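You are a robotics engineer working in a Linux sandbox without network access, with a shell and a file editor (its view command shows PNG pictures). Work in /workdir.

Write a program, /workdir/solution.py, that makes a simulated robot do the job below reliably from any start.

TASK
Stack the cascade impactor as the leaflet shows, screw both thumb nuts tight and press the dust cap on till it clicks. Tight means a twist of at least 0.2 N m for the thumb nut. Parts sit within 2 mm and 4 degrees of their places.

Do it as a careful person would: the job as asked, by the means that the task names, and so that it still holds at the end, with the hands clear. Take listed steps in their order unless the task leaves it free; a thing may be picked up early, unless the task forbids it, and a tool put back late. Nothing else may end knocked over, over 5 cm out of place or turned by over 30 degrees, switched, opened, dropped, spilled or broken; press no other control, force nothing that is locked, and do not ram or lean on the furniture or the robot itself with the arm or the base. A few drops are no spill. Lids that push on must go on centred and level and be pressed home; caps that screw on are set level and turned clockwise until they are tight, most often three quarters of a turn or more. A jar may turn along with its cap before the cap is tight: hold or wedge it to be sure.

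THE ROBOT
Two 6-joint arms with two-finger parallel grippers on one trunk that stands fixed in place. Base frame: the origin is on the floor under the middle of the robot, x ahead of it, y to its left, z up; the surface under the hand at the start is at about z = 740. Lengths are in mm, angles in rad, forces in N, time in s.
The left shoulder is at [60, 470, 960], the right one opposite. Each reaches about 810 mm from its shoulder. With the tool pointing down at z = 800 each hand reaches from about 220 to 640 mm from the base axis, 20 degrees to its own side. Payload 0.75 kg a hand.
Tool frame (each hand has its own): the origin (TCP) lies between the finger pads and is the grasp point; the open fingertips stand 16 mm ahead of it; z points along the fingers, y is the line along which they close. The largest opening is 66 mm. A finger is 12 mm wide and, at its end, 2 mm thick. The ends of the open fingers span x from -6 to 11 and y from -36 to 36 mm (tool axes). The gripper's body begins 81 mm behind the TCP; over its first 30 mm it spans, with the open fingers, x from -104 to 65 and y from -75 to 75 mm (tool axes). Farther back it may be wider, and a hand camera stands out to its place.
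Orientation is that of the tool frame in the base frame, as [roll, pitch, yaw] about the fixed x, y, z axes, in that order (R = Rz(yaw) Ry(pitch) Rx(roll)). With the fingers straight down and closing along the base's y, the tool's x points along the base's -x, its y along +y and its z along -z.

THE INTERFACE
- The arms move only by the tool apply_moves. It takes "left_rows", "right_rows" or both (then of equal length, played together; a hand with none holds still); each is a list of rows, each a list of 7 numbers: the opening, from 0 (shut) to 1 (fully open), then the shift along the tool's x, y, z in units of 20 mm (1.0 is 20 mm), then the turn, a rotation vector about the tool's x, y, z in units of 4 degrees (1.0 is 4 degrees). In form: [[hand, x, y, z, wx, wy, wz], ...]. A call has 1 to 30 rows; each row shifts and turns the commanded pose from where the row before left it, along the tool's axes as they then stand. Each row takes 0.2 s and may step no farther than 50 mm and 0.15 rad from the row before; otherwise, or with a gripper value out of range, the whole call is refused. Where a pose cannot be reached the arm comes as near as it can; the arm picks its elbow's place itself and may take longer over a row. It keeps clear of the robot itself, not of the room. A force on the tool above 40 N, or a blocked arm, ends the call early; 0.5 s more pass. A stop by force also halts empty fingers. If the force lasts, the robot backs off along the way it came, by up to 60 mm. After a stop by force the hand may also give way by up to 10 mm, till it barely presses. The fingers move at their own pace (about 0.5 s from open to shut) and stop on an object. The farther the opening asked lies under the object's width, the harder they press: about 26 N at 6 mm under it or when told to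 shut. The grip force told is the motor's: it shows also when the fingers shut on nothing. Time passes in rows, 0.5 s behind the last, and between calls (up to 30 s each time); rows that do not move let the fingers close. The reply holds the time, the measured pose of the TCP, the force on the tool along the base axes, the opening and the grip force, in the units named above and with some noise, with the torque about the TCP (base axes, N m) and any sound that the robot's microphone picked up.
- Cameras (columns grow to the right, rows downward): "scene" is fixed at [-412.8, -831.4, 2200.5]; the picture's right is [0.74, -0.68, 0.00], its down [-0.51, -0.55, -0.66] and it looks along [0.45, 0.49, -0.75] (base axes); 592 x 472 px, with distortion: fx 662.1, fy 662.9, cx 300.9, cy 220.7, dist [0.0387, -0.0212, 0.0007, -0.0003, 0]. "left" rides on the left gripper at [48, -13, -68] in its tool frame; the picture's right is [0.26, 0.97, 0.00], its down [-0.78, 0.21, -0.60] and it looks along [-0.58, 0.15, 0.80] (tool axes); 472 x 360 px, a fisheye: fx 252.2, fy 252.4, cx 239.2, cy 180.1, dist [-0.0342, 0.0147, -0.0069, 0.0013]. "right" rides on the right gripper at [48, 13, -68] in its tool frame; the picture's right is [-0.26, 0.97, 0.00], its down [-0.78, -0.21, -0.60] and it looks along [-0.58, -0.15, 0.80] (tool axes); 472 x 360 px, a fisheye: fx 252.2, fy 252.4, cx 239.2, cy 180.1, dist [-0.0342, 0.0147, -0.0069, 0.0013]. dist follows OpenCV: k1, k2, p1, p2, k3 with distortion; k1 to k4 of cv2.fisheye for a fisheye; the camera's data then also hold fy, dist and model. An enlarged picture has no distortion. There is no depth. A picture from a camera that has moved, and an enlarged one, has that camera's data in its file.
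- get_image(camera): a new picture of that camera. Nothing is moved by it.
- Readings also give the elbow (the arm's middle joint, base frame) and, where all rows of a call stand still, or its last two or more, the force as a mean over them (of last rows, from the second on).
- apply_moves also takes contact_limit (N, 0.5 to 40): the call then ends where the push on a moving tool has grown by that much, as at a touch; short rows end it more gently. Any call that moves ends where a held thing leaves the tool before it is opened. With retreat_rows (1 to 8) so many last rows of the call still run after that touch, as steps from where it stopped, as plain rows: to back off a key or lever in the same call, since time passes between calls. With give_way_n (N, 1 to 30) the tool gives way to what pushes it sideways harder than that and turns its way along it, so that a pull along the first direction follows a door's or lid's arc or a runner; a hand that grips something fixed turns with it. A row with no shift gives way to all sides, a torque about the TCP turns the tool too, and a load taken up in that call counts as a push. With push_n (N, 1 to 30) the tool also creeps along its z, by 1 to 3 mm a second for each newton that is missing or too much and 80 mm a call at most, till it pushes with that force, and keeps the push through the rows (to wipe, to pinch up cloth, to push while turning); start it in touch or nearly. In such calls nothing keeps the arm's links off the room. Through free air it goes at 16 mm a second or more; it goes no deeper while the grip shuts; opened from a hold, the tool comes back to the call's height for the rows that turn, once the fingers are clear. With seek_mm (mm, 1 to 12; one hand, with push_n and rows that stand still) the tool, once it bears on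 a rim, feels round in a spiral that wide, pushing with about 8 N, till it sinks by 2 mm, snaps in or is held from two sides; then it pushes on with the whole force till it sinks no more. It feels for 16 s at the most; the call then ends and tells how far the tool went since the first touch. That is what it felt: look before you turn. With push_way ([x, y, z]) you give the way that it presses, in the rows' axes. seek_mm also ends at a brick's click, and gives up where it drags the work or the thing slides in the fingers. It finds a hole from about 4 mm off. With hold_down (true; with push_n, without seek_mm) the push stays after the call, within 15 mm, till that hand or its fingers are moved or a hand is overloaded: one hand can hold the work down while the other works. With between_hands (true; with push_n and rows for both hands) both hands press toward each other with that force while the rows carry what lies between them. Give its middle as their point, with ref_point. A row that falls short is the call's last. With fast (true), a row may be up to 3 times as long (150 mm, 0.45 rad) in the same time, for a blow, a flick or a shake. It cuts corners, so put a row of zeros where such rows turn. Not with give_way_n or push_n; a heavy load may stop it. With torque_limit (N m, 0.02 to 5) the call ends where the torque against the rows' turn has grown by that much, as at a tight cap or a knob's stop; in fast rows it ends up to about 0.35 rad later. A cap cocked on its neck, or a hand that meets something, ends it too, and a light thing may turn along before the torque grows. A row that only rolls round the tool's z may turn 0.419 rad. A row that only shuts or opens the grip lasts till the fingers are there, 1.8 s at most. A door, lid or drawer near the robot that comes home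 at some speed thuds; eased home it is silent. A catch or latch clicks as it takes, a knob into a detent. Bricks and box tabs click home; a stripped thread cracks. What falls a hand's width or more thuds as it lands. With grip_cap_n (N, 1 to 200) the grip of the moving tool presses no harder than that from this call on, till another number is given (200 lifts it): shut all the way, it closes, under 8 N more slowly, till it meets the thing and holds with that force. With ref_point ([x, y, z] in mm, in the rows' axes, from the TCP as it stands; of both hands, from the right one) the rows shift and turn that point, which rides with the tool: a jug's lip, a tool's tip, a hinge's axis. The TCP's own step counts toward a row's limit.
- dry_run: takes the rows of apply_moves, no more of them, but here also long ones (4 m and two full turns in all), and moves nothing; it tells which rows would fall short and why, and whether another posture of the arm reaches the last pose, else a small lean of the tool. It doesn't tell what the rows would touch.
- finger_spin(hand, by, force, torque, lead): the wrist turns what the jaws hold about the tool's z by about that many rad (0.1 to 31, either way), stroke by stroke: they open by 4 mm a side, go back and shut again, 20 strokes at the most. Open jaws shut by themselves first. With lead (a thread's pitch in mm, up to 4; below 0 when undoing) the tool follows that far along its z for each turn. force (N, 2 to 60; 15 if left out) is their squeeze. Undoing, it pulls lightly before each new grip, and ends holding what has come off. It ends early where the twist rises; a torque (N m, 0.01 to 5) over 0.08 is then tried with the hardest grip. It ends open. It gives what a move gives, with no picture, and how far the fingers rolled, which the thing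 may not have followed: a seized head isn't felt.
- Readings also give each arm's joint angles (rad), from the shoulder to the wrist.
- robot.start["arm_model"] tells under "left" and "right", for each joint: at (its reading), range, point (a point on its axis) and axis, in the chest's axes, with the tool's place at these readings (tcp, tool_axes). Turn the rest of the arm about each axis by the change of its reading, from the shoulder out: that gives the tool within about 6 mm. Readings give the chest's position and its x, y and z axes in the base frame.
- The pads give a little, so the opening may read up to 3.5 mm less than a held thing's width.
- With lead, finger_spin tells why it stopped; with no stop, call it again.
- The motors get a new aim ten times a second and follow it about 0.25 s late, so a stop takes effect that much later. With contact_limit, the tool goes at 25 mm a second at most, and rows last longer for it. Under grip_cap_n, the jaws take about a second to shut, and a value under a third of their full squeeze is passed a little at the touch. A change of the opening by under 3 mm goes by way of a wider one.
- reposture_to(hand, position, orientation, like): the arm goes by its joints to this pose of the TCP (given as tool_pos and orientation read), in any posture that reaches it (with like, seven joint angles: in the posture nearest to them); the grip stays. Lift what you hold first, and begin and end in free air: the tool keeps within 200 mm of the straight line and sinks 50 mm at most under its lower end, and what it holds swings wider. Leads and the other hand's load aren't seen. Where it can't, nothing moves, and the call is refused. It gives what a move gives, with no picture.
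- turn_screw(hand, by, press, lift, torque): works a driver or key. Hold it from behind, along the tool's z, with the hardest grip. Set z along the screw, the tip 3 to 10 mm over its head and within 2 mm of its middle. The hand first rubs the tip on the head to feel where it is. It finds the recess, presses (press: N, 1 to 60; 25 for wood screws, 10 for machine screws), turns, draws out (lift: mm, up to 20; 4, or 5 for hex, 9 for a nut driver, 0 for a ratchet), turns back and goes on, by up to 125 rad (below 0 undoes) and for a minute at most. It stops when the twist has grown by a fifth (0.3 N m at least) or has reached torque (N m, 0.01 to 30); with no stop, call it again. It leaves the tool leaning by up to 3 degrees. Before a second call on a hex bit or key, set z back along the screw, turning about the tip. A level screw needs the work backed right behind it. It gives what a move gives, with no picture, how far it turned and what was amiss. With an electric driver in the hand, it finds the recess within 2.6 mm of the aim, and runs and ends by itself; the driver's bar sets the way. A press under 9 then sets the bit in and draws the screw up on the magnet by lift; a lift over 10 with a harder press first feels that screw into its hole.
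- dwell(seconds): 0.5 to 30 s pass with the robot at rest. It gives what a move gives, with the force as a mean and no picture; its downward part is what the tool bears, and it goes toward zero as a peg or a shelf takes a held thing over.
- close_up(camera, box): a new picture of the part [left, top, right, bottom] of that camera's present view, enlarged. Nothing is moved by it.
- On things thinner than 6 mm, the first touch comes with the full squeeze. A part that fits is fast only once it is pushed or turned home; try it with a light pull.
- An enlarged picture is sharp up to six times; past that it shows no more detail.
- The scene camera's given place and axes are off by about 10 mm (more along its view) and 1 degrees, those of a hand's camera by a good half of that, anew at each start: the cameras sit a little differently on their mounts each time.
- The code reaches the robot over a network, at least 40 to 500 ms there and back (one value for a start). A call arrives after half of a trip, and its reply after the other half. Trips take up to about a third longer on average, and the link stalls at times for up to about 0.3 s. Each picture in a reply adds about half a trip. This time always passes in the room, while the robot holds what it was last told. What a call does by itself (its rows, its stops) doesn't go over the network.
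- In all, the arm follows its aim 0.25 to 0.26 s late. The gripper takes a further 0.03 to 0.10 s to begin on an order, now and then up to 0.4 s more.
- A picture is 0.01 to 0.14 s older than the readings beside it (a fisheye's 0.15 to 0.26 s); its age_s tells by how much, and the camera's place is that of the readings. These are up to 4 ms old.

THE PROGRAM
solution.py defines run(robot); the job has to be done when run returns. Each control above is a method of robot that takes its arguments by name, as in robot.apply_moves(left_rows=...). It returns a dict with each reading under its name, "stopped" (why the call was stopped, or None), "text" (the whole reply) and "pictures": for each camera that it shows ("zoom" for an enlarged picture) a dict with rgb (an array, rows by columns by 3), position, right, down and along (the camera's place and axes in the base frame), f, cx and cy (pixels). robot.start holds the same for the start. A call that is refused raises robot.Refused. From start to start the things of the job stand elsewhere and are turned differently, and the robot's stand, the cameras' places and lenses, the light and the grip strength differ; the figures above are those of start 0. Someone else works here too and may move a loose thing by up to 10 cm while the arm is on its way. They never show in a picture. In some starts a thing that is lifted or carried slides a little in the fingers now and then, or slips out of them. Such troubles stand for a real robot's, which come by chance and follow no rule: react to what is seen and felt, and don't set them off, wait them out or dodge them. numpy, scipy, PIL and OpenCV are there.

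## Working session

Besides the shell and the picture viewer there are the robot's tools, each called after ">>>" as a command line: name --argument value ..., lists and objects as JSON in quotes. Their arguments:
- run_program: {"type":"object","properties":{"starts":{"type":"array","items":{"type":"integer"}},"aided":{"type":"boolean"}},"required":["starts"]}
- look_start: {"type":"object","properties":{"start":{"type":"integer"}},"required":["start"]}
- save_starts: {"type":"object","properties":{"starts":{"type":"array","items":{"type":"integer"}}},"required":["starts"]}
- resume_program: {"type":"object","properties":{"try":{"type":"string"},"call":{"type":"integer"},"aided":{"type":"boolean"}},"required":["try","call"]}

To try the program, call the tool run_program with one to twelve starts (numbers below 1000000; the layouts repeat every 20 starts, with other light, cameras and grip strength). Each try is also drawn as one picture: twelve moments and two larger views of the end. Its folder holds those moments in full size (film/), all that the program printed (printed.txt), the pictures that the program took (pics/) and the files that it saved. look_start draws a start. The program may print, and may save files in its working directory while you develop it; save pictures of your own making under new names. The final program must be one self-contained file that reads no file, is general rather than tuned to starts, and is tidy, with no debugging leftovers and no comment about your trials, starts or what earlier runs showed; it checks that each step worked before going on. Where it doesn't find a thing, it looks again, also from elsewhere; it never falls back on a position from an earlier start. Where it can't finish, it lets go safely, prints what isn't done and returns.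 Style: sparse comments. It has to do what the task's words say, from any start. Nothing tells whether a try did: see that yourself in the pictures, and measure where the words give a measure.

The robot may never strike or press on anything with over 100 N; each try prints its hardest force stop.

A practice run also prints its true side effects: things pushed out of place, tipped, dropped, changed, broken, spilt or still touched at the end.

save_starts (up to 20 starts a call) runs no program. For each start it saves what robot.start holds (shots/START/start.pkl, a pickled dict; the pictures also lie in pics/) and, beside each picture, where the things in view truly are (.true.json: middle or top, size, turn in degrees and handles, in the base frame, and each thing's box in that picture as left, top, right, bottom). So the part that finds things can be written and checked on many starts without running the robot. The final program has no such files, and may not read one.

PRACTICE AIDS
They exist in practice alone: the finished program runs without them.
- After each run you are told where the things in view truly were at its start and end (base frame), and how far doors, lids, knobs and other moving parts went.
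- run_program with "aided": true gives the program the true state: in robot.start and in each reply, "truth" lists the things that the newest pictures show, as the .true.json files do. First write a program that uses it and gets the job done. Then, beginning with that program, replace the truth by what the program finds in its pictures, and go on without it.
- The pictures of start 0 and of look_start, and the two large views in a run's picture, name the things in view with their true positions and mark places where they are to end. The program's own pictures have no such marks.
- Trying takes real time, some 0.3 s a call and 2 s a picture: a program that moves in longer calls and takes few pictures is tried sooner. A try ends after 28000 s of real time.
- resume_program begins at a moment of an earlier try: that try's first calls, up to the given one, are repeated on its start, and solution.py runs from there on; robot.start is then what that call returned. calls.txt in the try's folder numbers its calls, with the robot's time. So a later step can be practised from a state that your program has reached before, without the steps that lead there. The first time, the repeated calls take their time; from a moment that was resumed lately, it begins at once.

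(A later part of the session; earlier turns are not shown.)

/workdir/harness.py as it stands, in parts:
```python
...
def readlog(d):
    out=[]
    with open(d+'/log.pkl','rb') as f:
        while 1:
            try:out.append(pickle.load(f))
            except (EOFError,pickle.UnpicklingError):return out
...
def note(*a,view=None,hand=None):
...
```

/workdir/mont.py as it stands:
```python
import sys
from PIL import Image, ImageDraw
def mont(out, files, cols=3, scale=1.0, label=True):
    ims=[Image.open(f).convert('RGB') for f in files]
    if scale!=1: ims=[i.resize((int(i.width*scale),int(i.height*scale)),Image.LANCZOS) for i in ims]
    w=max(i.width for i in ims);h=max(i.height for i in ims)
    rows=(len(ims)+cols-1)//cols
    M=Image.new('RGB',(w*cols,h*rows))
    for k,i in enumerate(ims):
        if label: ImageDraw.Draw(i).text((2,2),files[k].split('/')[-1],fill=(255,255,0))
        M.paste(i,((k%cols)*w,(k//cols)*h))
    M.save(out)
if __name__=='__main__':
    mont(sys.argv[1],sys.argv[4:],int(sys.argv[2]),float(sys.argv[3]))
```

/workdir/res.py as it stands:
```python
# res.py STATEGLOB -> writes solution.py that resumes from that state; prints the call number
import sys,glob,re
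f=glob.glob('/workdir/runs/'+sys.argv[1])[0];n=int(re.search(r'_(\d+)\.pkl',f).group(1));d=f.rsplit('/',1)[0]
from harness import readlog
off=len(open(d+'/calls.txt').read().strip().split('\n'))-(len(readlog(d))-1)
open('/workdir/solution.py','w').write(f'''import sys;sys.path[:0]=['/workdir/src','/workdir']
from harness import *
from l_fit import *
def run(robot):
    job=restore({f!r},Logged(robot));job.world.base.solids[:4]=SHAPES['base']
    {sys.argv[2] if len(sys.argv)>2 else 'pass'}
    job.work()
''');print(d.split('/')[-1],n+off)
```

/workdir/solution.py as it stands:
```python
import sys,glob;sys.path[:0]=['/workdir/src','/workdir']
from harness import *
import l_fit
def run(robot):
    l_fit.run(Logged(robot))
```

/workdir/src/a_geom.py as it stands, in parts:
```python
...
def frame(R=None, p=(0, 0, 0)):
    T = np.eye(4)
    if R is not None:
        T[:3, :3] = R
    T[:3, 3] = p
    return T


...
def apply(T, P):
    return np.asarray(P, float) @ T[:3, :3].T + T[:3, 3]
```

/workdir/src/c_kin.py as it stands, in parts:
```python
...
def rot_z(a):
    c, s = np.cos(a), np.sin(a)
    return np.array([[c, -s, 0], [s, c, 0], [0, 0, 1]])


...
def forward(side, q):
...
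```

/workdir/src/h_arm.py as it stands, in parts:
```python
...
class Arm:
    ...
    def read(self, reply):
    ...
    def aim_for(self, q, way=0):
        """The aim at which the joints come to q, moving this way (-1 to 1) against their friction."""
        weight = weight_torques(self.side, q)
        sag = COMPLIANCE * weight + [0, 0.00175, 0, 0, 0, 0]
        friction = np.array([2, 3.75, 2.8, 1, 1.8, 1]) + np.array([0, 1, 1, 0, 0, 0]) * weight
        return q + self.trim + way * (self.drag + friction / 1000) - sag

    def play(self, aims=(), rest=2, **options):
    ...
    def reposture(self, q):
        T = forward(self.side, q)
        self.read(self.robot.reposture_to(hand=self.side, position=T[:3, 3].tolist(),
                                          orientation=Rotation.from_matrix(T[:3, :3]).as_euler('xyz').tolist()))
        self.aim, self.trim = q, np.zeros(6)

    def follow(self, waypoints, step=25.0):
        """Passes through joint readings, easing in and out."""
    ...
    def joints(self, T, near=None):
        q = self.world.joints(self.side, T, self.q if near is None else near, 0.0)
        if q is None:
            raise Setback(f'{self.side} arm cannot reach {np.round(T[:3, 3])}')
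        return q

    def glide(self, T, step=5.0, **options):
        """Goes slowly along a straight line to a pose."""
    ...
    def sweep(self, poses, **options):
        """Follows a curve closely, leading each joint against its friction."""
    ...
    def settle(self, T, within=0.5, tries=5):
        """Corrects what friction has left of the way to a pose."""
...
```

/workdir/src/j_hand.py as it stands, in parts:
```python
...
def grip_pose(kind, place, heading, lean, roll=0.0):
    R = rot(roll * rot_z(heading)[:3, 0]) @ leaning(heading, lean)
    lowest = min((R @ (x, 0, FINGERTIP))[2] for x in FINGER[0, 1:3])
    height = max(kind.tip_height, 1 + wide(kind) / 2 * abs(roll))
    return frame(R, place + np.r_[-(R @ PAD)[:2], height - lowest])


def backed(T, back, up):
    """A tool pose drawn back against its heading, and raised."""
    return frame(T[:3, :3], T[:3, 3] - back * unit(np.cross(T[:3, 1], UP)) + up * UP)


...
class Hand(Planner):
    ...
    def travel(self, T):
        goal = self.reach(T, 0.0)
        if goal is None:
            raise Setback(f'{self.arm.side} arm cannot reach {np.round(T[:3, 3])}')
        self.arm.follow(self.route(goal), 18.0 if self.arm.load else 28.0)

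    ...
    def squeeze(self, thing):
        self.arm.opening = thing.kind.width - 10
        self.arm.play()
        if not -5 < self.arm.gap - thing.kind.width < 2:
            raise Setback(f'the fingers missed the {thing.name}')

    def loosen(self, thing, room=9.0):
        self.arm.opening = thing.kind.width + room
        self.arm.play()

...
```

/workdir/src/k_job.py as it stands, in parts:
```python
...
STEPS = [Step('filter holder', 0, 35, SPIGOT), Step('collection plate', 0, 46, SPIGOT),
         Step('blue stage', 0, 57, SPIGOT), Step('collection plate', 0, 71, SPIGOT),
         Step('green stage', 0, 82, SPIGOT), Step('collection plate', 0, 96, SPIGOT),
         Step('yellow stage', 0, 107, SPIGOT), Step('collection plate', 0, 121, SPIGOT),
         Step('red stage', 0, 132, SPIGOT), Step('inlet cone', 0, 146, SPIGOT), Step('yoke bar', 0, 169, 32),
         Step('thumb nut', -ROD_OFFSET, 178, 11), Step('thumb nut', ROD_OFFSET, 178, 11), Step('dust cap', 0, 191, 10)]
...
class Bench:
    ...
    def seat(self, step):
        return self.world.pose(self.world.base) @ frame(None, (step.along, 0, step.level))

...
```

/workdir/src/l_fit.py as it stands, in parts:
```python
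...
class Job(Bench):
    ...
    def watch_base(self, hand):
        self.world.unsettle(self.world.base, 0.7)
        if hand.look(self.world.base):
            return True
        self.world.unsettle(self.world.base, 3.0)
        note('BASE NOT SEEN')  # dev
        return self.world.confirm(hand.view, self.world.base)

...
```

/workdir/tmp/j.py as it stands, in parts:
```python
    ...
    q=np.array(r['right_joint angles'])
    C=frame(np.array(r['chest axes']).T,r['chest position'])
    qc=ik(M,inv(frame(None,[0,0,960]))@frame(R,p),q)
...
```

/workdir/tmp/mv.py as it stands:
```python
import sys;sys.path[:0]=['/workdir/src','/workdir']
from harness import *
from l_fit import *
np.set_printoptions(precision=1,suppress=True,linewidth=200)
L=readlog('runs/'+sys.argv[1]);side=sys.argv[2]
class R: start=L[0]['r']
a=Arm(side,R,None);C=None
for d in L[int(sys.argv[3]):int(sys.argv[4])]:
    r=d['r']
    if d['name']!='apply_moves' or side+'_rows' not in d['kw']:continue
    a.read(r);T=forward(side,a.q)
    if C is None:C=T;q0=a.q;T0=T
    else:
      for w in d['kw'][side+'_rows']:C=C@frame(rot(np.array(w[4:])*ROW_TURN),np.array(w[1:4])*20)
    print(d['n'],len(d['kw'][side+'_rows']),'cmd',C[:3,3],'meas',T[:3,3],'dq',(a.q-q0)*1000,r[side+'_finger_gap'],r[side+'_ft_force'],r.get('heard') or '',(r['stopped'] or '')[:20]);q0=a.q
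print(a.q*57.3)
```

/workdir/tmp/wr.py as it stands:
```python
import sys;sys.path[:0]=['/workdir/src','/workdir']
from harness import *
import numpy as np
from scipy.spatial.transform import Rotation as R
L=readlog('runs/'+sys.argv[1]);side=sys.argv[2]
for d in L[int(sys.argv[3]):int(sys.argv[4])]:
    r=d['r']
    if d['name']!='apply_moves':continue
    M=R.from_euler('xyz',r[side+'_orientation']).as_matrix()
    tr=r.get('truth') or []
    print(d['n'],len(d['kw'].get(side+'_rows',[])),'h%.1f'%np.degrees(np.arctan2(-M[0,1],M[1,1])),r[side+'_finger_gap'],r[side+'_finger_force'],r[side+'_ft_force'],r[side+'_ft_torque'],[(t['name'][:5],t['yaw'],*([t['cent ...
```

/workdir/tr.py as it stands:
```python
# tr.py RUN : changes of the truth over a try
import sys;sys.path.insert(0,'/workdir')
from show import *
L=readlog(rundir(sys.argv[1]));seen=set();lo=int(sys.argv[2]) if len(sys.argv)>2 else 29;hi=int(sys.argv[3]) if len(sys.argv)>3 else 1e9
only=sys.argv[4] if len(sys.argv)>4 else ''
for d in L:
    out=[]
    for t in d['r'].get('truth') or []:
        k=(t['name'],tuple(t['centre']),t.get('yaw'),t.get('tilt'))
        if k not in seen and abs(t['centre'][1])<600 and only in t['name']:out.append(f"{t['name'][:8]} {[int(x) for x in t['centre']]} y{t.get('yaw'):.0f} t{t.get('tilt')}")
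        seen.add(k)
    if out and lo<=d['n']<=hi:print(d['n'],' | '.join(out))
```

```bash
cd /workdir && export OMP_NUM_THREADS=1 && cat > tmp/exp1.py <<'E'
from l_fit import *
from harness import *
def exp(job,variants,side=0,k=12):
    step=STEPS[k];hand=job.hands[side];arm=hand.arm;nut=job.part;job.world.base.solids.pop()
    place=job.seat(step)[:3,3]
    def yaw():
        tr=arm.play(rest=1)['truth'];p=arm.pose[:3,3]
        n=min((t for t in tr if 'nut' in t['name']),key=lambda t:np.linalg.norm(p-t['centre']));b=[t for t in tr if 'base' in t['name']][0]
        return int((n['yaw']-b['yaw'])%360),b['centre'][:2],b['yaw']
    def pose(h,lean,up=0,dx=0):
        return backed(grip_pose(nut.kind,place+up*UP,np.radians(h),np.radians(lean)),-dx,0)
    def go(h,lean,up=0,dx=0):
        nonlocal place
        arm.opening=36
        arm.glide(backed(arm.pose,0,20),8.)
        hand.travel(pose(h,lean,22));job.watch_base(hand);place=job.seat(step)[:3,3]
        arm.glide(pose(h,lean,up,dx));arm.settle(pose(h,lean,up,dx),np.array([.7,.7,.8]),4)
    for lean,up,dx,step_deg,opening in variants:
        go(-90,0);y0=yaw();hand.squeeze(nut);arm.sweep([pose(-90+a,0) for a in np.arange(7.5,68,7.5)]);hand.loosen(nut);y1=yaw()
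        try:
            go(0,lean,up,dx);arm.opening=opening;r=arm.play();felt=[];f=r['left_finger_force'];gaps=[]
            A=np.arange(step_deg,111,step_deg)
            for part in np.array_split(A,11 if step_deg<6 else 1):
                arm.sweep([pose(-a,lean,up,dx) for a in part]);felt.append(int(100*arm.torque[2]));gaps.append(arm.gap)
            hand.loosen(nut)
            note('VAR',(lean,up,dx,step_deg,opening),y0[0],y1[0],yaw(),f,felt,min(gaps),max(gaps))
        except Setback as e:note('VAR',(lean,up,dx),e);hand.loosen(nut)
E
python res.py '021_start0/state_13_*' 'sys.path.append("/workdir/tmp");import exp1;exp1.exp(job,[(0,0,0,2.5,17),(0,0,0,7.5,17),(0,0,0,2.5,0),(0,4,0,2.5,17),(0,-3,0,2.5,17),(0,0,3,2.5,17),(15,0,0,2.5,17),(30,0,0,2.5,17),(30,-3,0,2.5,17),(45,-3,0,2.5,17),(45,-3,6,2.5,17),(0,0,0,2.5,17)]);return'
```

```text
021_start0 1416
```

>>> resume_program --try "021_start0" --call 1416 --aided true

```text
start 0: the program crashed; ended at 3359 s after 169 calls; force stops 0; side effects: none; picture: runs/022_start0/film.png
truly, at the start (base frame, mm): impactor base middle [441.0, 63.0, 834.0], turned -88.0 degrees; filter holder middle [566.0, -339.0, 748.0], turned -139.0 degrees; collection plate middle [363.0, -236.0, 748.0], turned 32.0 degrees; jet stage middle [497.0, 300.0, 749.0], turned -19.0 degrees; collection plate middle [438.0, 184.0, 748.0], turned -95.0 degrees; jet stage middle [296.0, -61.0, 749.0], turned -5.0 degrees; collection plate middle [270.0, 242.0, 748.0], turned -176.0 degrees; jet stage middle [339.0, 203.0, 749.0], turned -87.0 degrees; collection plate middle [302.0, 73.0, 748.0], turned 170.0 degrees; jet stage middle [376.0, -347.0, 749.0], turned 7.0 degrees; inlet cone middle [402.0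, 333.0, 767.0], turned -3.0 degrees; yoke bar middle [410.0, -119.0, 744.0], turned -37.0 degrees; thumb nut middle [490.0, -417.0, 747.0], turned 107.0 degrees; thumb nut middle [264.0, -233.0, 747.0], turned 155.0 degrees; dust cap middle [454.0, -216.0, 748.0], turned 80.0 degrees; leaflet middle [575.0, -32.0, 888.0], turned -89.0 degrees
truly, at the end (base frame, mm): impactor base middle [433.0, 55.0, 834.0], turned -109.0 degrees; filter holder middle [434.0, 55.0, 783.0], turned -148.0 degrees; collection plate middle [434.0, 56.0, 794.0], turned 82.0 degrees; jet stage middle [434.0, 55.0, 806.0], turned -79.0 degrees; collection plate middle [434.0, 55.0, 819.0], turned -138.0 degrees; jet stage middle [435.0, 55.0, 831.0], turned 35.0 degrees; collection plate middle [435.0, 55.0, 844.0], turned 63.0 degrees; jet stage middle [435.0, 56.0, 856.0], turned -156.0 degrees; collection plate middle [435.0, 56.0, 869.0], turned 68.0 degrees; jet stage middle [434.0, 56.0, 881.0], turned 48.0 degrees; inlet cone middle [434.0, 55.0, 913.0], turned -53.0 degrees; yoke bar middle [433.0, 55.0, 913.0], turned -110.0 degrees; thumb nut middle [417.0, 10.0, 925.0], turned 71.0 degrees; thumb nut middle [449.0, 101.0, 925.0], turned 148.0 degrees; dust cap middle [454.0, -216.0, 748.0], turned 80.0 degrees; leaflet middle [575.0, -32.0, 888.0], turned -89.0 degrees
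Traceback (most recent call last):
  File "solution.py", line 6, in run
    sys.path.append("/workdir/tmp");import exp1;exp1.exp(job,[(0,0,0,2.5,17),(0,0,0,7.5,17),(0,0,0,2.5,0),(0,4,0,2.5,17),(0,-3,0,2.5,17),(0,0,3,2.5,17),(15,0,0,2.5,17),(30,0,0,2.5,17),(30,-3,0,2.5,17),(45,-3,0,2.5,17),(45,-3,6,2.5,17),(0,0,0,2.5,17)]);return
                                                ~~~~~~~~^^^^^^^^^^^^^^^^^^^^^^^^^^^^^^^^^^^^^^^^^^^^^^^^^^^^^^^^^^^^^^^^^^^^^^^^^^^^^^^^^^^^^^^^^^^^^^^^^^^^^^^^^^^^^^^^^^^^^^^^^^^^^^^^^^^^^^^^^^^^^^^^^^^^^^^^^^^^^^^^^^^^^^^^^^^^^^^^^^^^^^^^^^^^^^^^^^^
  File "/workdir/tmp/exp1.py", line 19, in exp
    go(-90,0);y0=yaw();hand.squeeze(nut);arm.sweep([pose(-90+a,0) for a in np.arange(7.5,68,7.5)]);hand.loosen(nut);y1=yaw()
                                         ~~~~~~~~~^^^^^^^^^^^^^^^^^^^^^^^^^^^^^^^^^^^^^^^^^^^^^^^^
  File "/workdir/src/h_arm.py", line 118, in sweep
    return self.play([*aims, self.aim_for(route[-1])], rest=0, **options)
           ~~~~~~~~~^^^^^^^^^^^^^^^^^^^^^^^^^^^^^^^^^^^^^^^^^^^^^^^^^^^^^
  File "/workdir/src/h_arm.py", line 75, in play
    raise Stopped(f"{self.side} arm stopped: {reply['stopped']}")
h_arm.Stopped: left arm stopped: stopped in row 10 (left hand): the held thing left the tool; the commanded pose is now the measured one
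```

```bash
cd /workdir && grep VAR runs/022_start0/out.txt
```

```text
33 VAR (0, 0, 0, 2.5, 17) 258 259 (258, [432.0, 59.0], -84.0) 21.9 [13, 15, 28, 11, 12, 27, 16, 10, 28, 14, 9] 25.4 26.1
56 VAR (0, 0, 0, 7.5, 17) 258 258 (258, [432.0, 59.0], -84.0) 21.7 [6] 25.7 25.7
91 VAR (0, 0, 0, 2.5, 0) 258 259 (258, [432.0, 60.0], -84.0) 25.4 [13, 16, 28, 12, 16, 27, 13, 14, 24, 9, 12] 25.4 25.7
126 VAR (0, 4, 0, 2.5, 17) 258 258 (257, [432.0, 60.0], -84.0) 21.8 [11, 9, 32, 12, 9, 28, 11, 6, 26, 13, 8] 25.4 26.1
158 VAR (0, -3, 0, 2.5, 17) 257 258 (258, [418.0, 55.0], -98.0) 21.6 [10, 8, 27, 11, 9, 28, 11, 7, 35, 24, 21] 25.4 26.1
```

```bash
cd /workdir && export OMP_NUM_THREADS=1
cat > tmp/exp1.py <<'E'
from l_fit import *
from harness import *
def exp(job,side=0,k=12):
    step=STEPS[k];hand=job.hands[side];arm=hand.arm;nut=job.part;job.world.base.solids.pop()
    place=job.seat(step)[:3,3]
    def yaw():
        tr=arm.play(rest=1)['truth'];p=arm.pose[:3,3]
        n=min((t for t in tr if 'nut' in t['name']),key=lambda t:np.linalg.norm(p-t['centre']));b=[t for t in tr if 'base' in t['name']][0]
        return int((n['yaw']-b['yaw'])%360),b['centre'][:2],b['yaw']
    def pose(h,lean=0,up=0,dx=0):
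        return backed(grip_pose(nut.kind,place+(up+2)*UP,np.radians(h),np.radians(lean)),-dx,0)
    def go(h,lean=0,up=0,dx=0):
        nonlocal place
        arm.opening=36
        arm.glide(backed(arm.pose,0,20),8.)
        hand.travel(pose(h,lean,25));arm.reposture(arm.aim_for(arm.q));arm.play();job.watch_base(hand);place=job.seat(step)[:3,3]
        arm.glide(pose(h,lean,up,dx));arm.settle(pose(h,lean,up,dx),np.array([.7,.7,.8]),4)
    go(0);hand.squeeze(nut);q0=arm.q[5];out=[]
    def st(d):
        arm.play([arm.aim+[0,0,0,0,0,np.radians(d)]],rest=0);t=-forward('left',arm.q)[:3,2]@arm.torque
        out.append(f'{np.degrees(arm.q[5]-q0):.1f}:{t*100:.0f}');return t
    low=False
    for _ in range(40):
        t=st(2);low|=t<.1
        if low and t>.24:break
    out.append('|')
    for d in [-.25]*5+[-1]*3+[.25]*5+[1]*4+[0]*2+[-.25]*5+[-1]*10+[.25]*5:st(d)
    note('VAR',*out,yaw());hand.loosen(nut)
    for lim in (.22,.26,.30,.34):
        go(0);hand.squeeze(nut)
        try:arm.sweep([pose(-a) for a in np.arange(3,70,3)],torque_limit=lim);note('VAR',lim,'no stop',yaw())
        except Stopped as e:note('VAR',lim,str(e)[:60],yaw())
        hand.loosen(nut)
    for lean in (15,30):
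        go(0,lean);hand.squeeze(nut);felt=[]
        for a in np.arange(3,45,3):
            arm.play([arm.aim_for(arm.joints(pose(-a,lean)))],rest=0);felt.append(int(100*arm.torque[2]))
        hand.loosen(nut);note('VAR lean',lean,felt,yaw())
    for tq in (.2,.3):
        go(0,0,3)
        r=arm.read(job.robot.finger_spin(hand='left',by=1.5,torque=tq,lead=1.25));arm.aim=arm.q;arm.opening=36
        note('VAR',tq,r['text'].split('chest axes')[-1][60:],r['stopped'],yaw())
E
python res.py '021_start0/state_13_*' 'sys.path.append("/workdir/tmp");import exp1;exp1.exp(job);return'
```

```text
021_start0 1416
```

>>> resume_program --try "021_start0" --call 1416 --aided true

```text
start 0: the program ran to its end; ended at 3353 s after 186 calls; force stops 0; side effects: none; picture: runs/023_start0/film.png
truly, at the start (base frame, mm): impactor base middle [441.0, 63.0, 834.0], turned -88.0 degrees; filter holder middle [566.0, -339.0, 748.0], turned -139.0 degrees; collection plate middle [363.0, -236.0, 748.0], turned 32.0 degrees; jet stage middle [497.0, 300.0, 749.0], turned -19.0 degrees; collection plate middle [438.0, 184.0, 748.0], turned -95.0 degrees; jet stage middle [296.0, -61.0, 749.0], turned -5.0 degrees; collection plate middle [270.0, 242.0, 748.0], turned -176.0 degrees; jet stage middle [339.0, 203.0, 749.0], turned -87.0 degrees; collection plate middle [302.0, 73.0, 748.0], turned 170.0 degrees; jet stage middle [376.0, -347.0, 749.0], turned 7.0 degrees; inlet cone middle [402.0, 333.0, 767.0], turned -3.0 degrees; yoke bar middle [410.0, -119.0, 744.0], turned -37.0 degrees; thumb nut middle [490.0, -417.0, 747.0], turned 107.0 degrees; thumb nut middle [264.0, -233.0, 747.0], turned 155.0 degrees; dust cap middle [454.0, -216.0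, 748.0], turned 80.0 degrees; leaflet middle [575.0, -32.0, 888.0], turned -89.0 degrees
truly, at the end (base frame, mm): impactor base middle [432.0, 60.0, 834.0], turned -85.0 degrees; filter holder middle [432.0, 60.0, 783.0], turned -123.0 degrees; collection plate middle [432.0, 59.0, 794.0], turned 107.0 degrees; jet stage middle [432.0, 59.0, 806.0], turned -54.0 degrees; collection plate middle [432.0, 59.0, 819.0], turned -114.0 degrees; jet stage middle [433.0, 59.0, 831.0], turned 60.0 degrees; collection plate middle [433.0, 59.0, 843.0], turned 87.0 degrees; jet stage middle [432.0, 59.0, 856.0], turned -132.0 degrees; collection plate middle [432.0, 60.0, 868.0], turned 93.0 degrees; jet stage middle [433.0, 59.0, 881.0], turned 73.0 degrees; inlet cone middle [433.0, 59.0, 913.0], turned -29.0 degrees; yoke bar middle [432.0, 60.0, 913.0], turned -85.0 degrees; thumb nut middle [437.0, 12.0, 925.0], turned 95.0 degrees; thumb nut middle [427.0, 107.0, 925.0], turned 174.0 degrees; dust cap middle [454.0, -216.0, 748.0], turned 80.0 degrees; leaflet middle [575.0, -32.0, 888.0], turned -89.0 degrees
```

```bash
cd /workdir && grep -v " look " runs/023_start0/out.txt
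```

```text
61 VAR 0.5:22 2.7:18 4.7:22 7.0:16 9.4:13 11.3:6 13.4:9 16.0:2 17.8:7 19.1:14 20.7:16 22.3:24 | 22.4:23 22.5:23 22.7:13 22.7:7 22.7:13 22.6:-2 22.2:-11 21.4:-16 21.3:-14 21.1:-16 21.0:-2 21.0:-7 21.0:-0 21.0:17 21.6:23 22.5:25 23.4:28 23.6:24 23.7:22 23.8:19 23.8:21 23.8:11 23.8:12 23.8:4 23.3:-7 22.6:-13 22.1:-18 21.2:-12 20.2:-18 19.5:-20 18.5:-24 17.5:-23 16.8:-29 15.8:-29 15.5:-27 15.3:-10 15.2:-10 15.2:-8 15.2:-4 (260, [432.0, 59.0], -84.0)
74 VAR 0.22 left arm stopped: stopped in row 9 (left hand): the torque g (260, [432.0, 59.0], -84.0)
86 VAR 0.26 no stop (261, [432.0, 59.0], -85.0)
100 VAR 0.3 no stop (260, [432.0, 59.0], -85.0)
112 VAR 0.34 no stop (260, [432.0, 59.0], -85.0)
140 VAR lean 15 [21, 17, 8, 13, 2, 11, 22, 33, 28, 22, 21, 17, 14, 5] (260, [432.0, 59.0], -85.0)
164 VAR lean 30 [21, 17, 15, 8, 8, 10, 22, 33, 32, 33, 28, 18, 10, 14] (259, [432.0, 60.0], -85.0)
174 VAR 0.2 s rolled: 1.501
strokes: 2 None (259, [432.0, 60.0], -85.0)
186 VAR 0.3 s rolled: 1.501
strokes: 2 None (259, [432.0, 60.0], -85.0)
```

```bash
cd /workdir && export OMP_NUM_THREADS=1; python show.py 021_start2 375 -s 1.35 -c 1 && cp tmp/a.png tmp/b1.png && python show.py 021_start6 372 -s 1.35 -c 1 && cp tmp/a.png tmp/b2.png && python show.py 021_start4 225 -s 1.35 -c 1 && cp tmp/a.png tmp/b3.png && python show.py 021_start0 342 -s 1.35 -c 1 && cp tmp/a.png tmp/b4.png && python mont.py tmp/a.png 2 1 tmp/b1.png tmp/b2.png tmp/b3.png tmp/b4.png
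```

```text
(no output)
```

View /workdir/tmp/a.png

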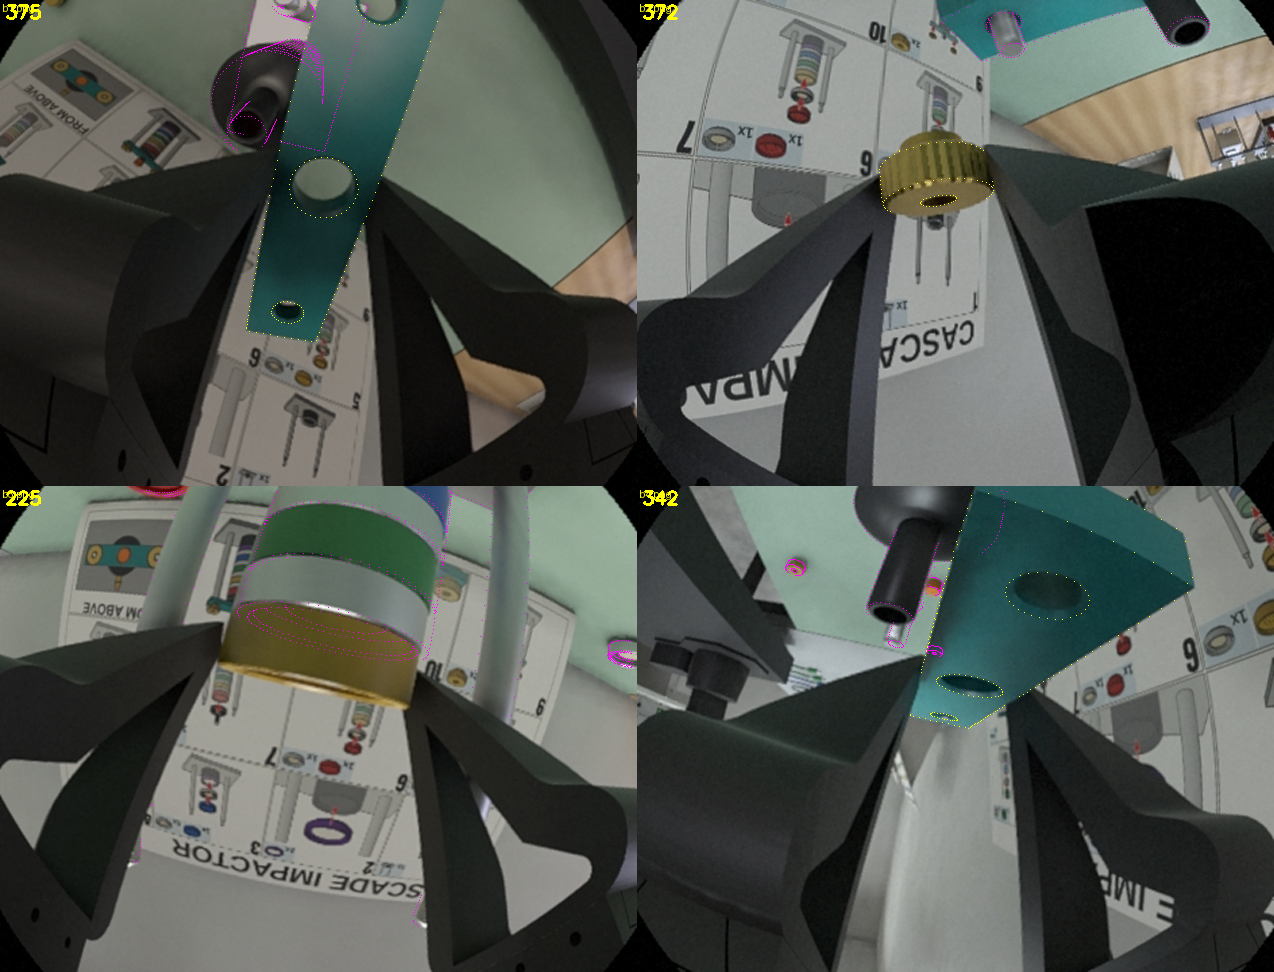

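```bash
cd /workdir && export OMP_NUM_THREADS=1 && cat > tmp/ins.py <<'E'
# true offset of the held part from its place (base axes: along rods, across) at 'above'/'down' notes
import sys,glob,re;sys.path[:0]=['/workdir/src','/workdir']
from harness import *
from l_fit import *
np.set_printoptions(precision=1,suppress=True,linewidth=200)
for d in sorted(glob.glob('runs/'+sys.argv[1]+'*')):
  L=readlog(d);print(d)
  for l in open(d+'/out.txt'):
    w=l.split();n=int(w[0])
    if w[1]=='==':name=w[2]+' '+w[3];side=w[4];ang=np.array(re.findall(r'\[([^\]]*)\]',l)[1].split(),float)
    if w[1] in('above','down') and any(k in name for k in sys.argv[2:]):
        e=np.array(re.findall(r'\[([^\]]*)\]',l)[0].split(),float);tr=L[n]['r']['truth'];p=np.array(L[n]['r'][side+'_tool_pos'])
        t=min((t for t in tr if t['name']==name),key=lambda t:np.linalg.norm(p-t['centre']));b=[t for t in tr if 'base' in t['name']][0]
        B=frame(rot_z(np.radians(b['yaw'])),(*b['centre'][:2],739.3));o=apply(inv(B),t['centre'])
        if 'nut' in name:o[0]-=48*np.sign(o[0])
        H=rot_z(np.radians(ang[1])).T;o=H@B[:3,:3]@o;e=H@e[:3]
        o[2]-={'thumb nut':185.5,'yoke bar':173.5,'dust cap':198.5}[name]
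        s=f"true {o} err {o-e}"+(f" yaw {(t['yaw']-b['yaw']+90)%180-90:.0f}" if 'yoke' in name else '')+f" t{t['tilt']}"
        if w[1]=='above':a=s
        else:print(n,name[:4],int(ang[2]),a,'|',f"down true {o} z {e[2]}",f"t{t['tilt']}")
E
python tmp/ins.py 021 nut yoke | cut -c1-130
```

```text
runs/021_start0
345 yoke 45 true [ 0.1  3.  35.2] err [-0.2  2.7  0.1] yaw -1 t0 | down true [-0.9  3.  21.2] z 20.6 t0
352 yoke 45 true [ 0.1  3.  22.2] err [0.2 2.4 0.5] yaw -1 t0 | down true [ 3.2  4.9 21.2] z 20.2 t0
361 yoke 45 true [ 1.1  3.  35.2] err [1.  2.8 0.9] yaw -3 t0 | down true [ 1.1  3.  24.2] z 23.9 t0
368 yoke 45 true [ 2.1  1.9 24.2] err [1.7 1.5 0.9] yaw -3 t0 | down true [ 2.1  2.9 20.2] z 19.6 t1
374 yoke 45 true [ 2.1  1.9 33.2] err [2.2 2.2 0.7] yaw -4 t0 | down true [ 2.1  1.9 23.2] z 22.3 t1
376 yoke 45 true [ 2.1  1.9 23.2] err [2.2 1.6 0.5] yaw -4 t0 | down true [ 2.1  2.9 20.2] z 19.8 t0
386 yoke 45 true [ 1.1  2.  33.2] err [1.2 2.2 0.4] yaw -4 t0 | down true [ 1.   1.  23.2] z 22.6 t0
393 yoke 45 true [ 1.   1.  21.2] err [1.6 1.  0. ] yaw -4 t0 | down true [ 2.1  2.9 20.2] z 19.5 t1
450 yoke 0 true [-1.1 -3.  34.2] err [-0.9 -3.  -0.4] yaw 0 t1 | down true [-1.1 -3.  21.2] z 21.4 t1
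453 yoke 0 true [-1.1 -3.  22.2] err [-1.1 -2.7 -0.9] yaw 0 t0 | down true [-0.1 -2.  20.2] z 20.6 t1
461 yoke 0 true [-1.1 -2.  35.2] err [-0.9 -2.2 -0.4] yaw -1 t1 | down true [-0.  -1.  22.2] z 22.3 t1
465 yoke 0 true [-2.1 -1.9 20.2] err [-2.2 -1.7 -0.7] yaw -1 t1 | down true [-1.1 -2.  20.2] z 20.4 t1
476 yoke 0 true [-0.  -1.  30.2] err [-0.9 -1.6 -0.2] yaw 0 t1 | down true [-0.   0.  14.2] z 14.6 t2
483 yoke 0 true [-0.  -1.  18.2] err [-1.2 -2.2 -0.6] yaw 0 t2 | down true [-0.   0.   4.2] z 4.7 t2
504 thum 45 true [-7.7  0.5 14.2] err [-7.8  0.5  1.4] t3 | down true [-6.4  2.3 12.2] z 9.8 t2
510 thum 45 true [-6.7  0.3 13.2] err [-7.   0.6  1.2] t3 | down true [-5.4  2.1 12.2] z 10.1 t2
520 thum 45 true [-6.7  0.3 15.2] err [-7.1  0.3  1.3] t1 | down true [-5.4  2.1 11.2] z 10.3 t1
527 thum 45 true [-7.5  1.5 15.2] err [-7.4  0.9  1.5] t1 | down true [-6.4  2.3 11.2] z 10.2 t2
589 thum 45 true [-2.6  0.5 13.2] err [-2.4  0.5  0.3] t1 | down true [-0.7  0.1  7.2] z 7.0 t0
967 thum 45 true [ 2.2  0.4 11.2] err [ 2.3  0.1 -0.7] t1 | down true [ 3.1  0.6 11.2] z 10.9 t7
978 thum 45 true [ 8.  -2.2 14.2] err [ 7.7 -1.7 -0.1] t2 | down true [ 8.3 -3.2 12.2] z 11.9 t2
989 thum 45 true [ 0.9  1.1 14.2] err [ 1.3  0.7 -0.7] t2 | down true [ 1.2  0.1 10.2] z 10.7 t2
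999 thum 45 true [ 1.9  1.4 14.2] err [1.8 1.  0.6] t2 | down true [ 2.2  0.4 11.2] z 10.7 t3
1062 thum 15 true [-0.3 -0.8 12.2] err [ 0.3 -0.9 -0.8] t1 | down true [-0.3 -0.8  7.2] z 7.3 t0
runs/021_start1
308 yoke 30 true [-0.6 -2.1 33.2] err [-0.7 -2.3 -0.1] yaw 2 t0 | down true [-0.4 -3.1 21.2] z 21.0 t1
310 yoke 30 true [-0.6 -2.1 22.2] err [-1.  -2.   0.7] yaw 2 t0 | down true [ 0.2 -1.  12.2] z 12.1 t8
332 thum 15 true [-0.1  1.  15.2] err [-0.3  0.4  1.5] t1 | down true [ 0.1 -0.   7.2] z 6.6 t0
551 thum 30 true [-3.3  0.8 15.2] err [-3.4  0.9  1.7] t2 | down true [-3.  -0.1 11.2] z 9.1 t3
561 thum 30 true [-3.  -0.1 15.2] err [-3.1  0.4  2.4] t2 | down true [-2.7  2.1 11.2] z 9.3 t2
567 thum 30 true [-3.3  0.8 16.2] err [-3.4  0.4  2.6] t2 | down true [-3.7  1.7 11.2] z 9.1 t2
573 thum 30 true [-3.3  0.8 15.2] err [-3.6  0.7  2.7] t2 | down true [-3.7  1.7 11.2] z 9.1 t2
632 thum 0 true [ 0.6  0.6 12.2] err [0.3 0.7 0. ] t3 | down true [0.6 0.6 7.2] z 7.8 t0
runs/021_start2
runs/021_start3
runs/021_start4
411 yoke 30 true [-1.   0.  33.2] err [-1.1  0.4 -0.2] yaw 0 t1 | down true [-2.   1.1 20.2] z 20.7 t0
414 yoke 30 true [ 0.   0.  21.2] err [ 0.   0.1 -0.3] yaw 0 t0 | down true [ 0.   1.  10.2] z 10.7 t0
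439 thum 15 true [ 0.1 -0.1 12.2] err [0.5 0.6 0.1] t1 | down true [ 0.1 -0.1  7.2] z 7.4 t0
642 thum 45 true [ 1.   0.2 12.2] err [ 1.3 -0.2 -0.3] t3 | down true [ 0.  -0.2  7.2] z 7.5 t0
runs/021_start6
347 yoke 30 true [-1.2  0.8 35.2] err [-1.   0.9  0.3] yaw -1 t0 | down true [-1.4  1.8 23.2] z 22.7 t1
353 yoke 30 true [-0.4  2.  22.2] err [-0.6  1.5 -0.3] yaw -1 t0 | down true [ 0.   0.  12.2] z 12.0 t0
431 thum 45 true [-2.1  0.6 13.2] err [-1.1 -0.6  0.2] t2 | down true [-0.2 -0.1  7.2] z 6.8 t0
793 thum 45 true [-4.5  0.7 15.2] err [-4.8  0.4  1.7] t1 | down true [-2.6  1.9 11.2] z 9.4 t2
801 thum 45 true [-5.4  1.3 16.2] err [-5.8  1.4  2. ] t1 | down true [-4.   1.6 11.2] z 9.4 t2
812 thum 45 true [-5.4  1.3 16.2] err [-5.5  0.7  1.9] t1 | down true [-3.5  2.4 11.2] z 9.1 t2
823 thum 45 true [-5.4  1.3 16.2] err [-5.6  1.1  2.4] t1 | down true [-4.   1.6 11.2] z 9.3 t1
879 thum 15 true [-0.3  0.1 14.2] err [-0.3 -0.   0.2] t1 | down true [-0.3  0.1  7.2] z 6.9 t0
```

```bash
cd /workdir && export OMP_NUM_THREADS=1; python tmp/wr.py 021_start0 left 637 642 | cut -c1-60; python tmp/wr.py 021_start1 right 440 444 | cut -c1-60; grep -vE " (look|turned) " runs/021_start4/out.txt | awk '$1>=220 && $1<277' | cut -c1-120; python tr.py 021_start4 215 277 impactor;  python tr.py 021_start4 238 256 coll | cut -c1-100; for s in 0 1 4 6; do echo $s; python tr.py 021_start$s 30 1500 impactor | sed 's/impactor//;s/, 834//;s/ t0//' | tr '\n' ';' | cut -c1-700; echo; done
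```

```text
637 7 h10.6 36.3 0.0 [1.2, -1.2, 1.0] [0.01, 0.08, -0.02] [(
638 6 h10.6 36.3 0.1 [-3.0, 3.6, -0.7] [0.1, 0.09, 0.03] [('
639 5 h10.9 36.3 0.1 [-2.1, 2.5, -0.7] [0.05, -0.02, -0.01] 
640 2 h11.2 17.5 0.8 [3.4, -3.9, 3.8] [0.2, 0.06, 0.05] [('i
641 2 h11.2 17.5 0.0 [3.6, -3.7, 4.7] [0.18, 0.09, 0.01] [('
440 7 h115.1 36.4 0.1 [-4.4, -4.6, -2.2] [0.05, -0.12, -0.03
441 6 h115.1 36.4 0.1 [-4.8, -4.8, -2.0] [0.08, -0.03, 0.0] 
442 2 h115.2 17.4 0.2 [-4.4, -3.4, 0.3] [-0.01, 0.03, -0.02]
443 0 h115.2 17.4 0.1 [-3.4, -4.1, -1.4] [0.03, 0.01, 0.03] 
222 above [-0.3 -1.1  5.   3.   1.  -5.1] [-0.5  1.7 -1.2]
223 down [  0.8  -1.8  -0.2  -1.5 -10.4 -12.1] [ 3.7 -6.1 -0.6]
225 BASE NOT SEEN
225 load [0.6, 0.63, 0.69] [-0.7  0.3  0.3 -0.1 -0.   0.1] 53.5
225 seat [-1.8 -1.1 -0.2] [-0.4  0.1]
226 == collection plate left [7.8 1.2 5.6] [20.  -2.7 57.   0.   2. ]
234 at grip [-0.1  0.1  0.8  1.1  4.3 -7.1]
237 load [0.6, 0.59, 0.51] [-1.  -0.1  0.1  0.4 -0.3 -0.5] 48.2
240 load [0.63, 0.67, 0.51] [-0.9  0.8  1.8  0.1 -0.1 -0.2] 48.2
242 load [0.68, 0.68, 0.46] [-0.   0.   0.  -0.  -0.   0.1] 48.2
248 above [ 0.2 -1.6 10.5 -2.8 -2.4 -6.4] [-1.3  3.8 -0.8]
249 down [  3.1  -1.7  14.9 -24.3 -17.3  -2.5] [-3.7  8.   0.9]
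251 load [0.68, 0.68, 0.49] [ 0.1 -0.  -0.   0.   0.  -0. ] 48.2
257 above [  1.4  -1.6  13.7  -9.2 -11.  -11.1] [-2.3  4.6 -1.5]
258 down [  1.7  -2.6  13.9 -22.2 -17.3  -9.8] [-3.9  8.8  1.1]
260 load [0.67, 0.67, 0.49] [ 0.2 -0.2 -0.4 -0.   0.   0. ] 48.2
266 above [ 1.2 -2.1  6.7 -8.1 -5.3 -7.1] [ 2.6 -6.2 -1.8]
267 down [  2.1  -2.3   7.  -14.6 -11.9  -3.1] [ 3.  -6.4 -1.8]
269 load [0.66, 0.66, 0.49] [ 0.1 -0.1 -0.2  0.   0.  -0. ] 48.2
275 above [ 1.  -2.1  8.2 -4.9 -5.1 -5.8] [ 3.7 -8.4 -2.1]
276 down [  1.2  -2.8   4.4 -14.8 -12.1 -10.6] [ 0.4 -1.6 -1.3]
276 SETBACK collection plate the collection plate does not go in
238 collecti [441, -68, 898] y-18 t1
239 collecti [448, -68, 897] y-18 t1
241 collecti [508, -71, 882] y-18 t0
242 collecti [508, -71, 881] y-18 t0
243 collecti [506, -73, 881] y-18 t0
244 collecti [507, -73, 883] y-18 t0
245 collecti [507, -74, 880] y-18 t0
246 collecti [507, -74, 886] y-18 t1
247 collecti [508, -74, 887] y-18 t1
248 collecti [506, -73, 880] y-18 t0
249 collecti [509, -73, 884] y-18 t1
250 collecti [507, -74, 888] y-18 t1
252 collecti [509, -76, 893] y-18 t2
253 collecti [506, -73, 885] y-18 t1
254 collecti [507, -73, 883] y-18 t1
255 collecti [508, -73, 891] y-18 t1
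256 collecti [505, -73, 881] y-18 t0
0
106  [441, 63] y-87;165  [441, 62] y-87;245  [440, 62] y-87;304  [440, 63] y-88;600  [439, 62] y-88;601  [439, 62] y-87;608  [438, 61] y-86;625  [437, 61] y-86;640  [436, 60] y-85;680  [435, 59] y-85;681  [435, 60, 835] y-85;696  [435, 59] y-84;697  [434, 59] y-84;730  [434, 58] y-84;745  [433, 58] y-83;792  [433, 57] y-83;853  [433, 57, 835] y-83;875  [432, 57] y-83;890  [432, 57, 835] y-83;901  [432, 56] y-83;906  [430, 57] y-85;908  [430, 57] y-84;941  [430, 57, 835] y-85;1130  [431, 57] y-85;1170  [431, 58] y-85;1263  [431, 59] y-84;1294  [431, 59] y-85;1349  [432, 59] y-85;1388  [432, 59] y-84;

1
224  [396, -98] y-12;349  [397, -99] y-11;370  [398, -99] y-10;371  [398, -99, 835] y-10;410  [399, -99] y-10;442  [399, -100] y-9;493  [399, -100, 835] y-9;509  [399, -101] y-10;516  [399, -101] y-11;521  [399, -102] y-11;662  [398, -101] y-10;672  [398, -101] y-11;680  [398, -101, 835] y-10;702  [398, -100] y-10;724  [397, -100, 835] y-10;725  [397, -100] y-10;737  [397, -100] y-9;

4
439  [507, -69, 835] y-89;463  [506, -69] y-89;494  [506, -69, 835] y-89;520  [507, -70] y-89;521  [507, -70, 835] y-89;536  [506, -71] y-90;537  [506, -71, 835] y-90;556  [507, -71, 835] y-90;569  [507, -71] y-90;642  [506, -71] y-91;651  [506, -71, 835] y-91;652  [505, -70] y-89;660  [503, -70, 835] y-88;661  [503, -69] y-88;666  [503, -69] y-89;689  [503, -69, 835] y-89;690  [503, -69] y-90;697  [502, -68, 835] y-89;698  [502, -68] y-89;705  [501, -68] y-88;706  [500, -68, 835] y-88;707  [500, -68] y-88;749  [501, -68, 835] y-88;757  [501, -68, 835] y-87;758  [501, -68] y-87;765  [501, -67] y-87;766  [500, -67] y-88;771  [500, -67, 835] y-88;791  [500, -66] y-89;797  [500, -66, 835] y-89;

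6
268  [507, 61] y169;441  [507, 61, 835] y169;448  [507, 62] y169;457  [507, 62, 835] y170;458  [507, 62] y170;479  [508, 63] y169;494  [509, 63] y168;502  [510, 65] y166;524  [511, 65] y166;533  [511, 65, 835] y165;534  [511, 65] y165;554  [512, 66] y165;561  [512, 66] y164;585  [513, 67] y164;593  [514, 67] y163;594  [514, 68] y163;600  [514, 68] y162;608  [514, 68, 835] y162;616  [515, 68] y162;632  [515, 68] y161;641  [515, 69, 835] y161;642  [516, 69, 835] y161;643  [516, 69] y161;651  [518, 70, 835] y159;652  [518, 70] y159;671  [518, 70] y158;681  [521, 73, 835] y155;682  [521, 72] y155;691  [524, 74, 835] y153;692  [524, 74] y153;736  [523, 74, 835] y153;737  [523, 74] y153;746  [524,
```

```bash
cd /workdir && export OMP_NUM_THREADS=1 && grep -E " (nut|load) " runs/021_start0/out.txt | awk '$1>=610 && $1<641' | cut -c1-120; grep -E " (nut|load) " runs/021_start1/out.txt | awk '$1>=420 && $1<443' | cut -c1-120;  python tmp/mv.py 021_start4 left 241 260 | cut -c1-130; python show.py 021_start0 627 636 -s 2 -b 100,0,400,220 && cp tmp/a.png tmp/b1.png;  python show.py 021_start1 430 438 -s 2 -b 80,0,380,220 && cp tmp/a.png tmp/b2.png;  python mont.py tmp/a.png 1 1 tmp/b1.png tmp/b2.png
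```

```text
612 load [0.79, 0.79, 0.79] [ 1.6  0.5  0.2  0.4 -0.5 -0.1] 36.0
612 nut [-1.5  0.3  7.5] [-2.3 -2.2  0.5]
620 load [0.79, 0.78, 0.79] [ 1.4  0.6 -0.   0.5  0.5 -0.2] 36.0
620 nut [-1.4  0.4  7. ] [-2.3 -2.5  0. ]
628 load [0.81, 0.81, 0.75] [ 1.8  0.5 -0.5  1.1  0.3 -0.4] 36.6
628 nut [-1.9  0.3  6.8] [-3.6 -2.6 -0.2]
636 load [0.82, 0.82, 0.8] [ 1.5  0.5 -0.3  0.7 -0.5 -0.3] 36.3
636 nut [-1.6  0.3  6.6] [-2.9 -2.8 -0.4]
640 SETBACK thumb nut the fingers missed the thumb nut
422 load [0.79, 0.8, 0.79] [ 0.6  1.1  0.4 -0.4  0.4 -0. ] 36.4
422 nut [-0.8 -1.   3.1] [ 2.8  0.8 -3.9]
430 load [0.75, 0.76, 0.76] [ 0.6  1.3  0.3 -0.5  0.5 -0. ] 36.4
430 nut [-1.  -1.   2.9] [ 2.8  0.6 -4.1]
438 load [0.78, 0.78, 0.78] [ 0.7  1.3  0.5 -0.5  0.7 -0. ] 36.4
438 nut [-0.9 -1.2  2.4] [ 2.8  0.7 -4.6]
442 SETBACK thumb nut the fingers missed the thumb nut
241 15 cmd [492.6 -81.2 900.8] meas [492.6 -81.2 900.8] dq [0. 0. 0. 0. 0. 0.] 48.2 [3.5, -6.9, -0.2]  
243 6 cmd [491.8 -81.5 897.1] meas [490.7 -82.5 899.6] dq [ -3.2  -6.7  18.4   6.6  -9.  -13.5] 48.2 [-1.7, 4.8, -1.0]  
244 5 cmd [491.8 -81.7 897.7] meas [491.2 -82.7 901.8] dq [-0.1  0.5 -5.4  3.3  1.6  1.9] 48.2 [-1.7, 6.3, -1.2]  
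245 6 cmd [491.8 -82.2 899.4] meas [490.7 -83.6 898.8] dq [  0.3 -10.1  30.1   6.4 -20.4 -16.8] 48.2 [-1.1, 3.9, -1.0]  
246 5 cmd [491.9 -82.2 901. ] meas [491.3 -84.1 904.8] dq [ -1.1  19.5 -58.  -12.7  28.7  29.4] 48.2 [-2.2, 5.5, -0.6]  
247 7 cmd [492.1 -82.2 901.7] meas [491.7 -83.7 905.3] dq [  1.2 -11.1  21.7   5.4 -10.2 -17.9] 48.2 [-0.1, 1.4, -0.6]  
248 7 cmd [492.  -82.3 901.7] meas [490.3 -82.6 898.5] dq [-0.9  5.7  5.2 -4.8  4.1  8. ] 48.2 [-1.3, 3.8, -0.8]  
249 10 cmd [491.8 -82.5 893.6] meas [493.1 -82.8 902.9] dq [  3.2 -11.3  16.9  16.8 -17.1 -29.4] 48.2 [-3.7, 8.0, 0.9]  
250 5 cmd [492.1 -82.2 905.8] meas [491.1 -83.8 906.8] dq [ -2.7   4.4 -26.9 -18.9  17.5  35.9] 48.2 [-2.3, 4.9, -0.8]  
252 7 cmd [491.7 -82.  901.5] meas [492.5 -85.  912.2] dq [  0.1   7.5 -26.7   2.8   5.1   0.5] 48.2 [-2.0, 5.4, 0.8]  
253 8 cmd [491.5 -82.1 901.5] meas [489.9 -83.1 903.8] dq [ -1.6 -24.   71.4  12.9 -21.5 -28.6] 48.2 [-0.8, 2.0, -1.5]  
254 6 cmd [491.7 -82.  901.5] meas [490.6 -82.9 901.6] dq [  0.7  11.6 -16.5  -2.5   6.2   1.6] 48.2 [2.5, -5.9, -1.1]  
255 6 cmd [491.8 -81.9 901.5] meas [491.6 -83.  909.8] dq [  1.1 -11.2  -1.    1.    0.3   6.1] 48.2 [1.6, -4.2, 0.3]  
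256 8 cmd [491.6 -82.1 901.5] meas [489.4 -83.  900.2] dq [-2.9 15.6 -5.5 -5.1  6.3 -3. ] 48.2 [0.3, -1.5, -0.6]  
257 6 cmd [492.  -81.8 901.5] meas [491.1 -82.4 901.5] dq [  3.4 -12.6  23.2   7.2 -15.3  -2.1] 48.2 [-2.3, 4.6, -1.5]  
258 12 cmd [491.8 -82.  893.4] meas [491.3 -83.5 901.7] dq [ -0.4  -2.4   8.1   8.8  -9.9 -19.8] 48.2 [-3.9, 8.8, 1.1]  
259 5 cmd [492.1 -81.7 905.6] meas [491.4 -83.3 908.9] dq [  0.3   7.4 -42.9 -22.4  25.9  40.3] 48.2 [-1.1, 4.3, -0.5]  
[-64.3  66.5  26.4  57.1  62.5 -75.7]Traceback (most recent call last):
  File "/workdir/show.py", line 37, in <module>
    v=EdgeView(list(L[n]['r']['pictures'].values())[0]);it=[]
               ~~~~~~~~~~~~~~~~~~~~~~~~~~~~~~~~~~~~^^^
IndexError: list index out of range
```

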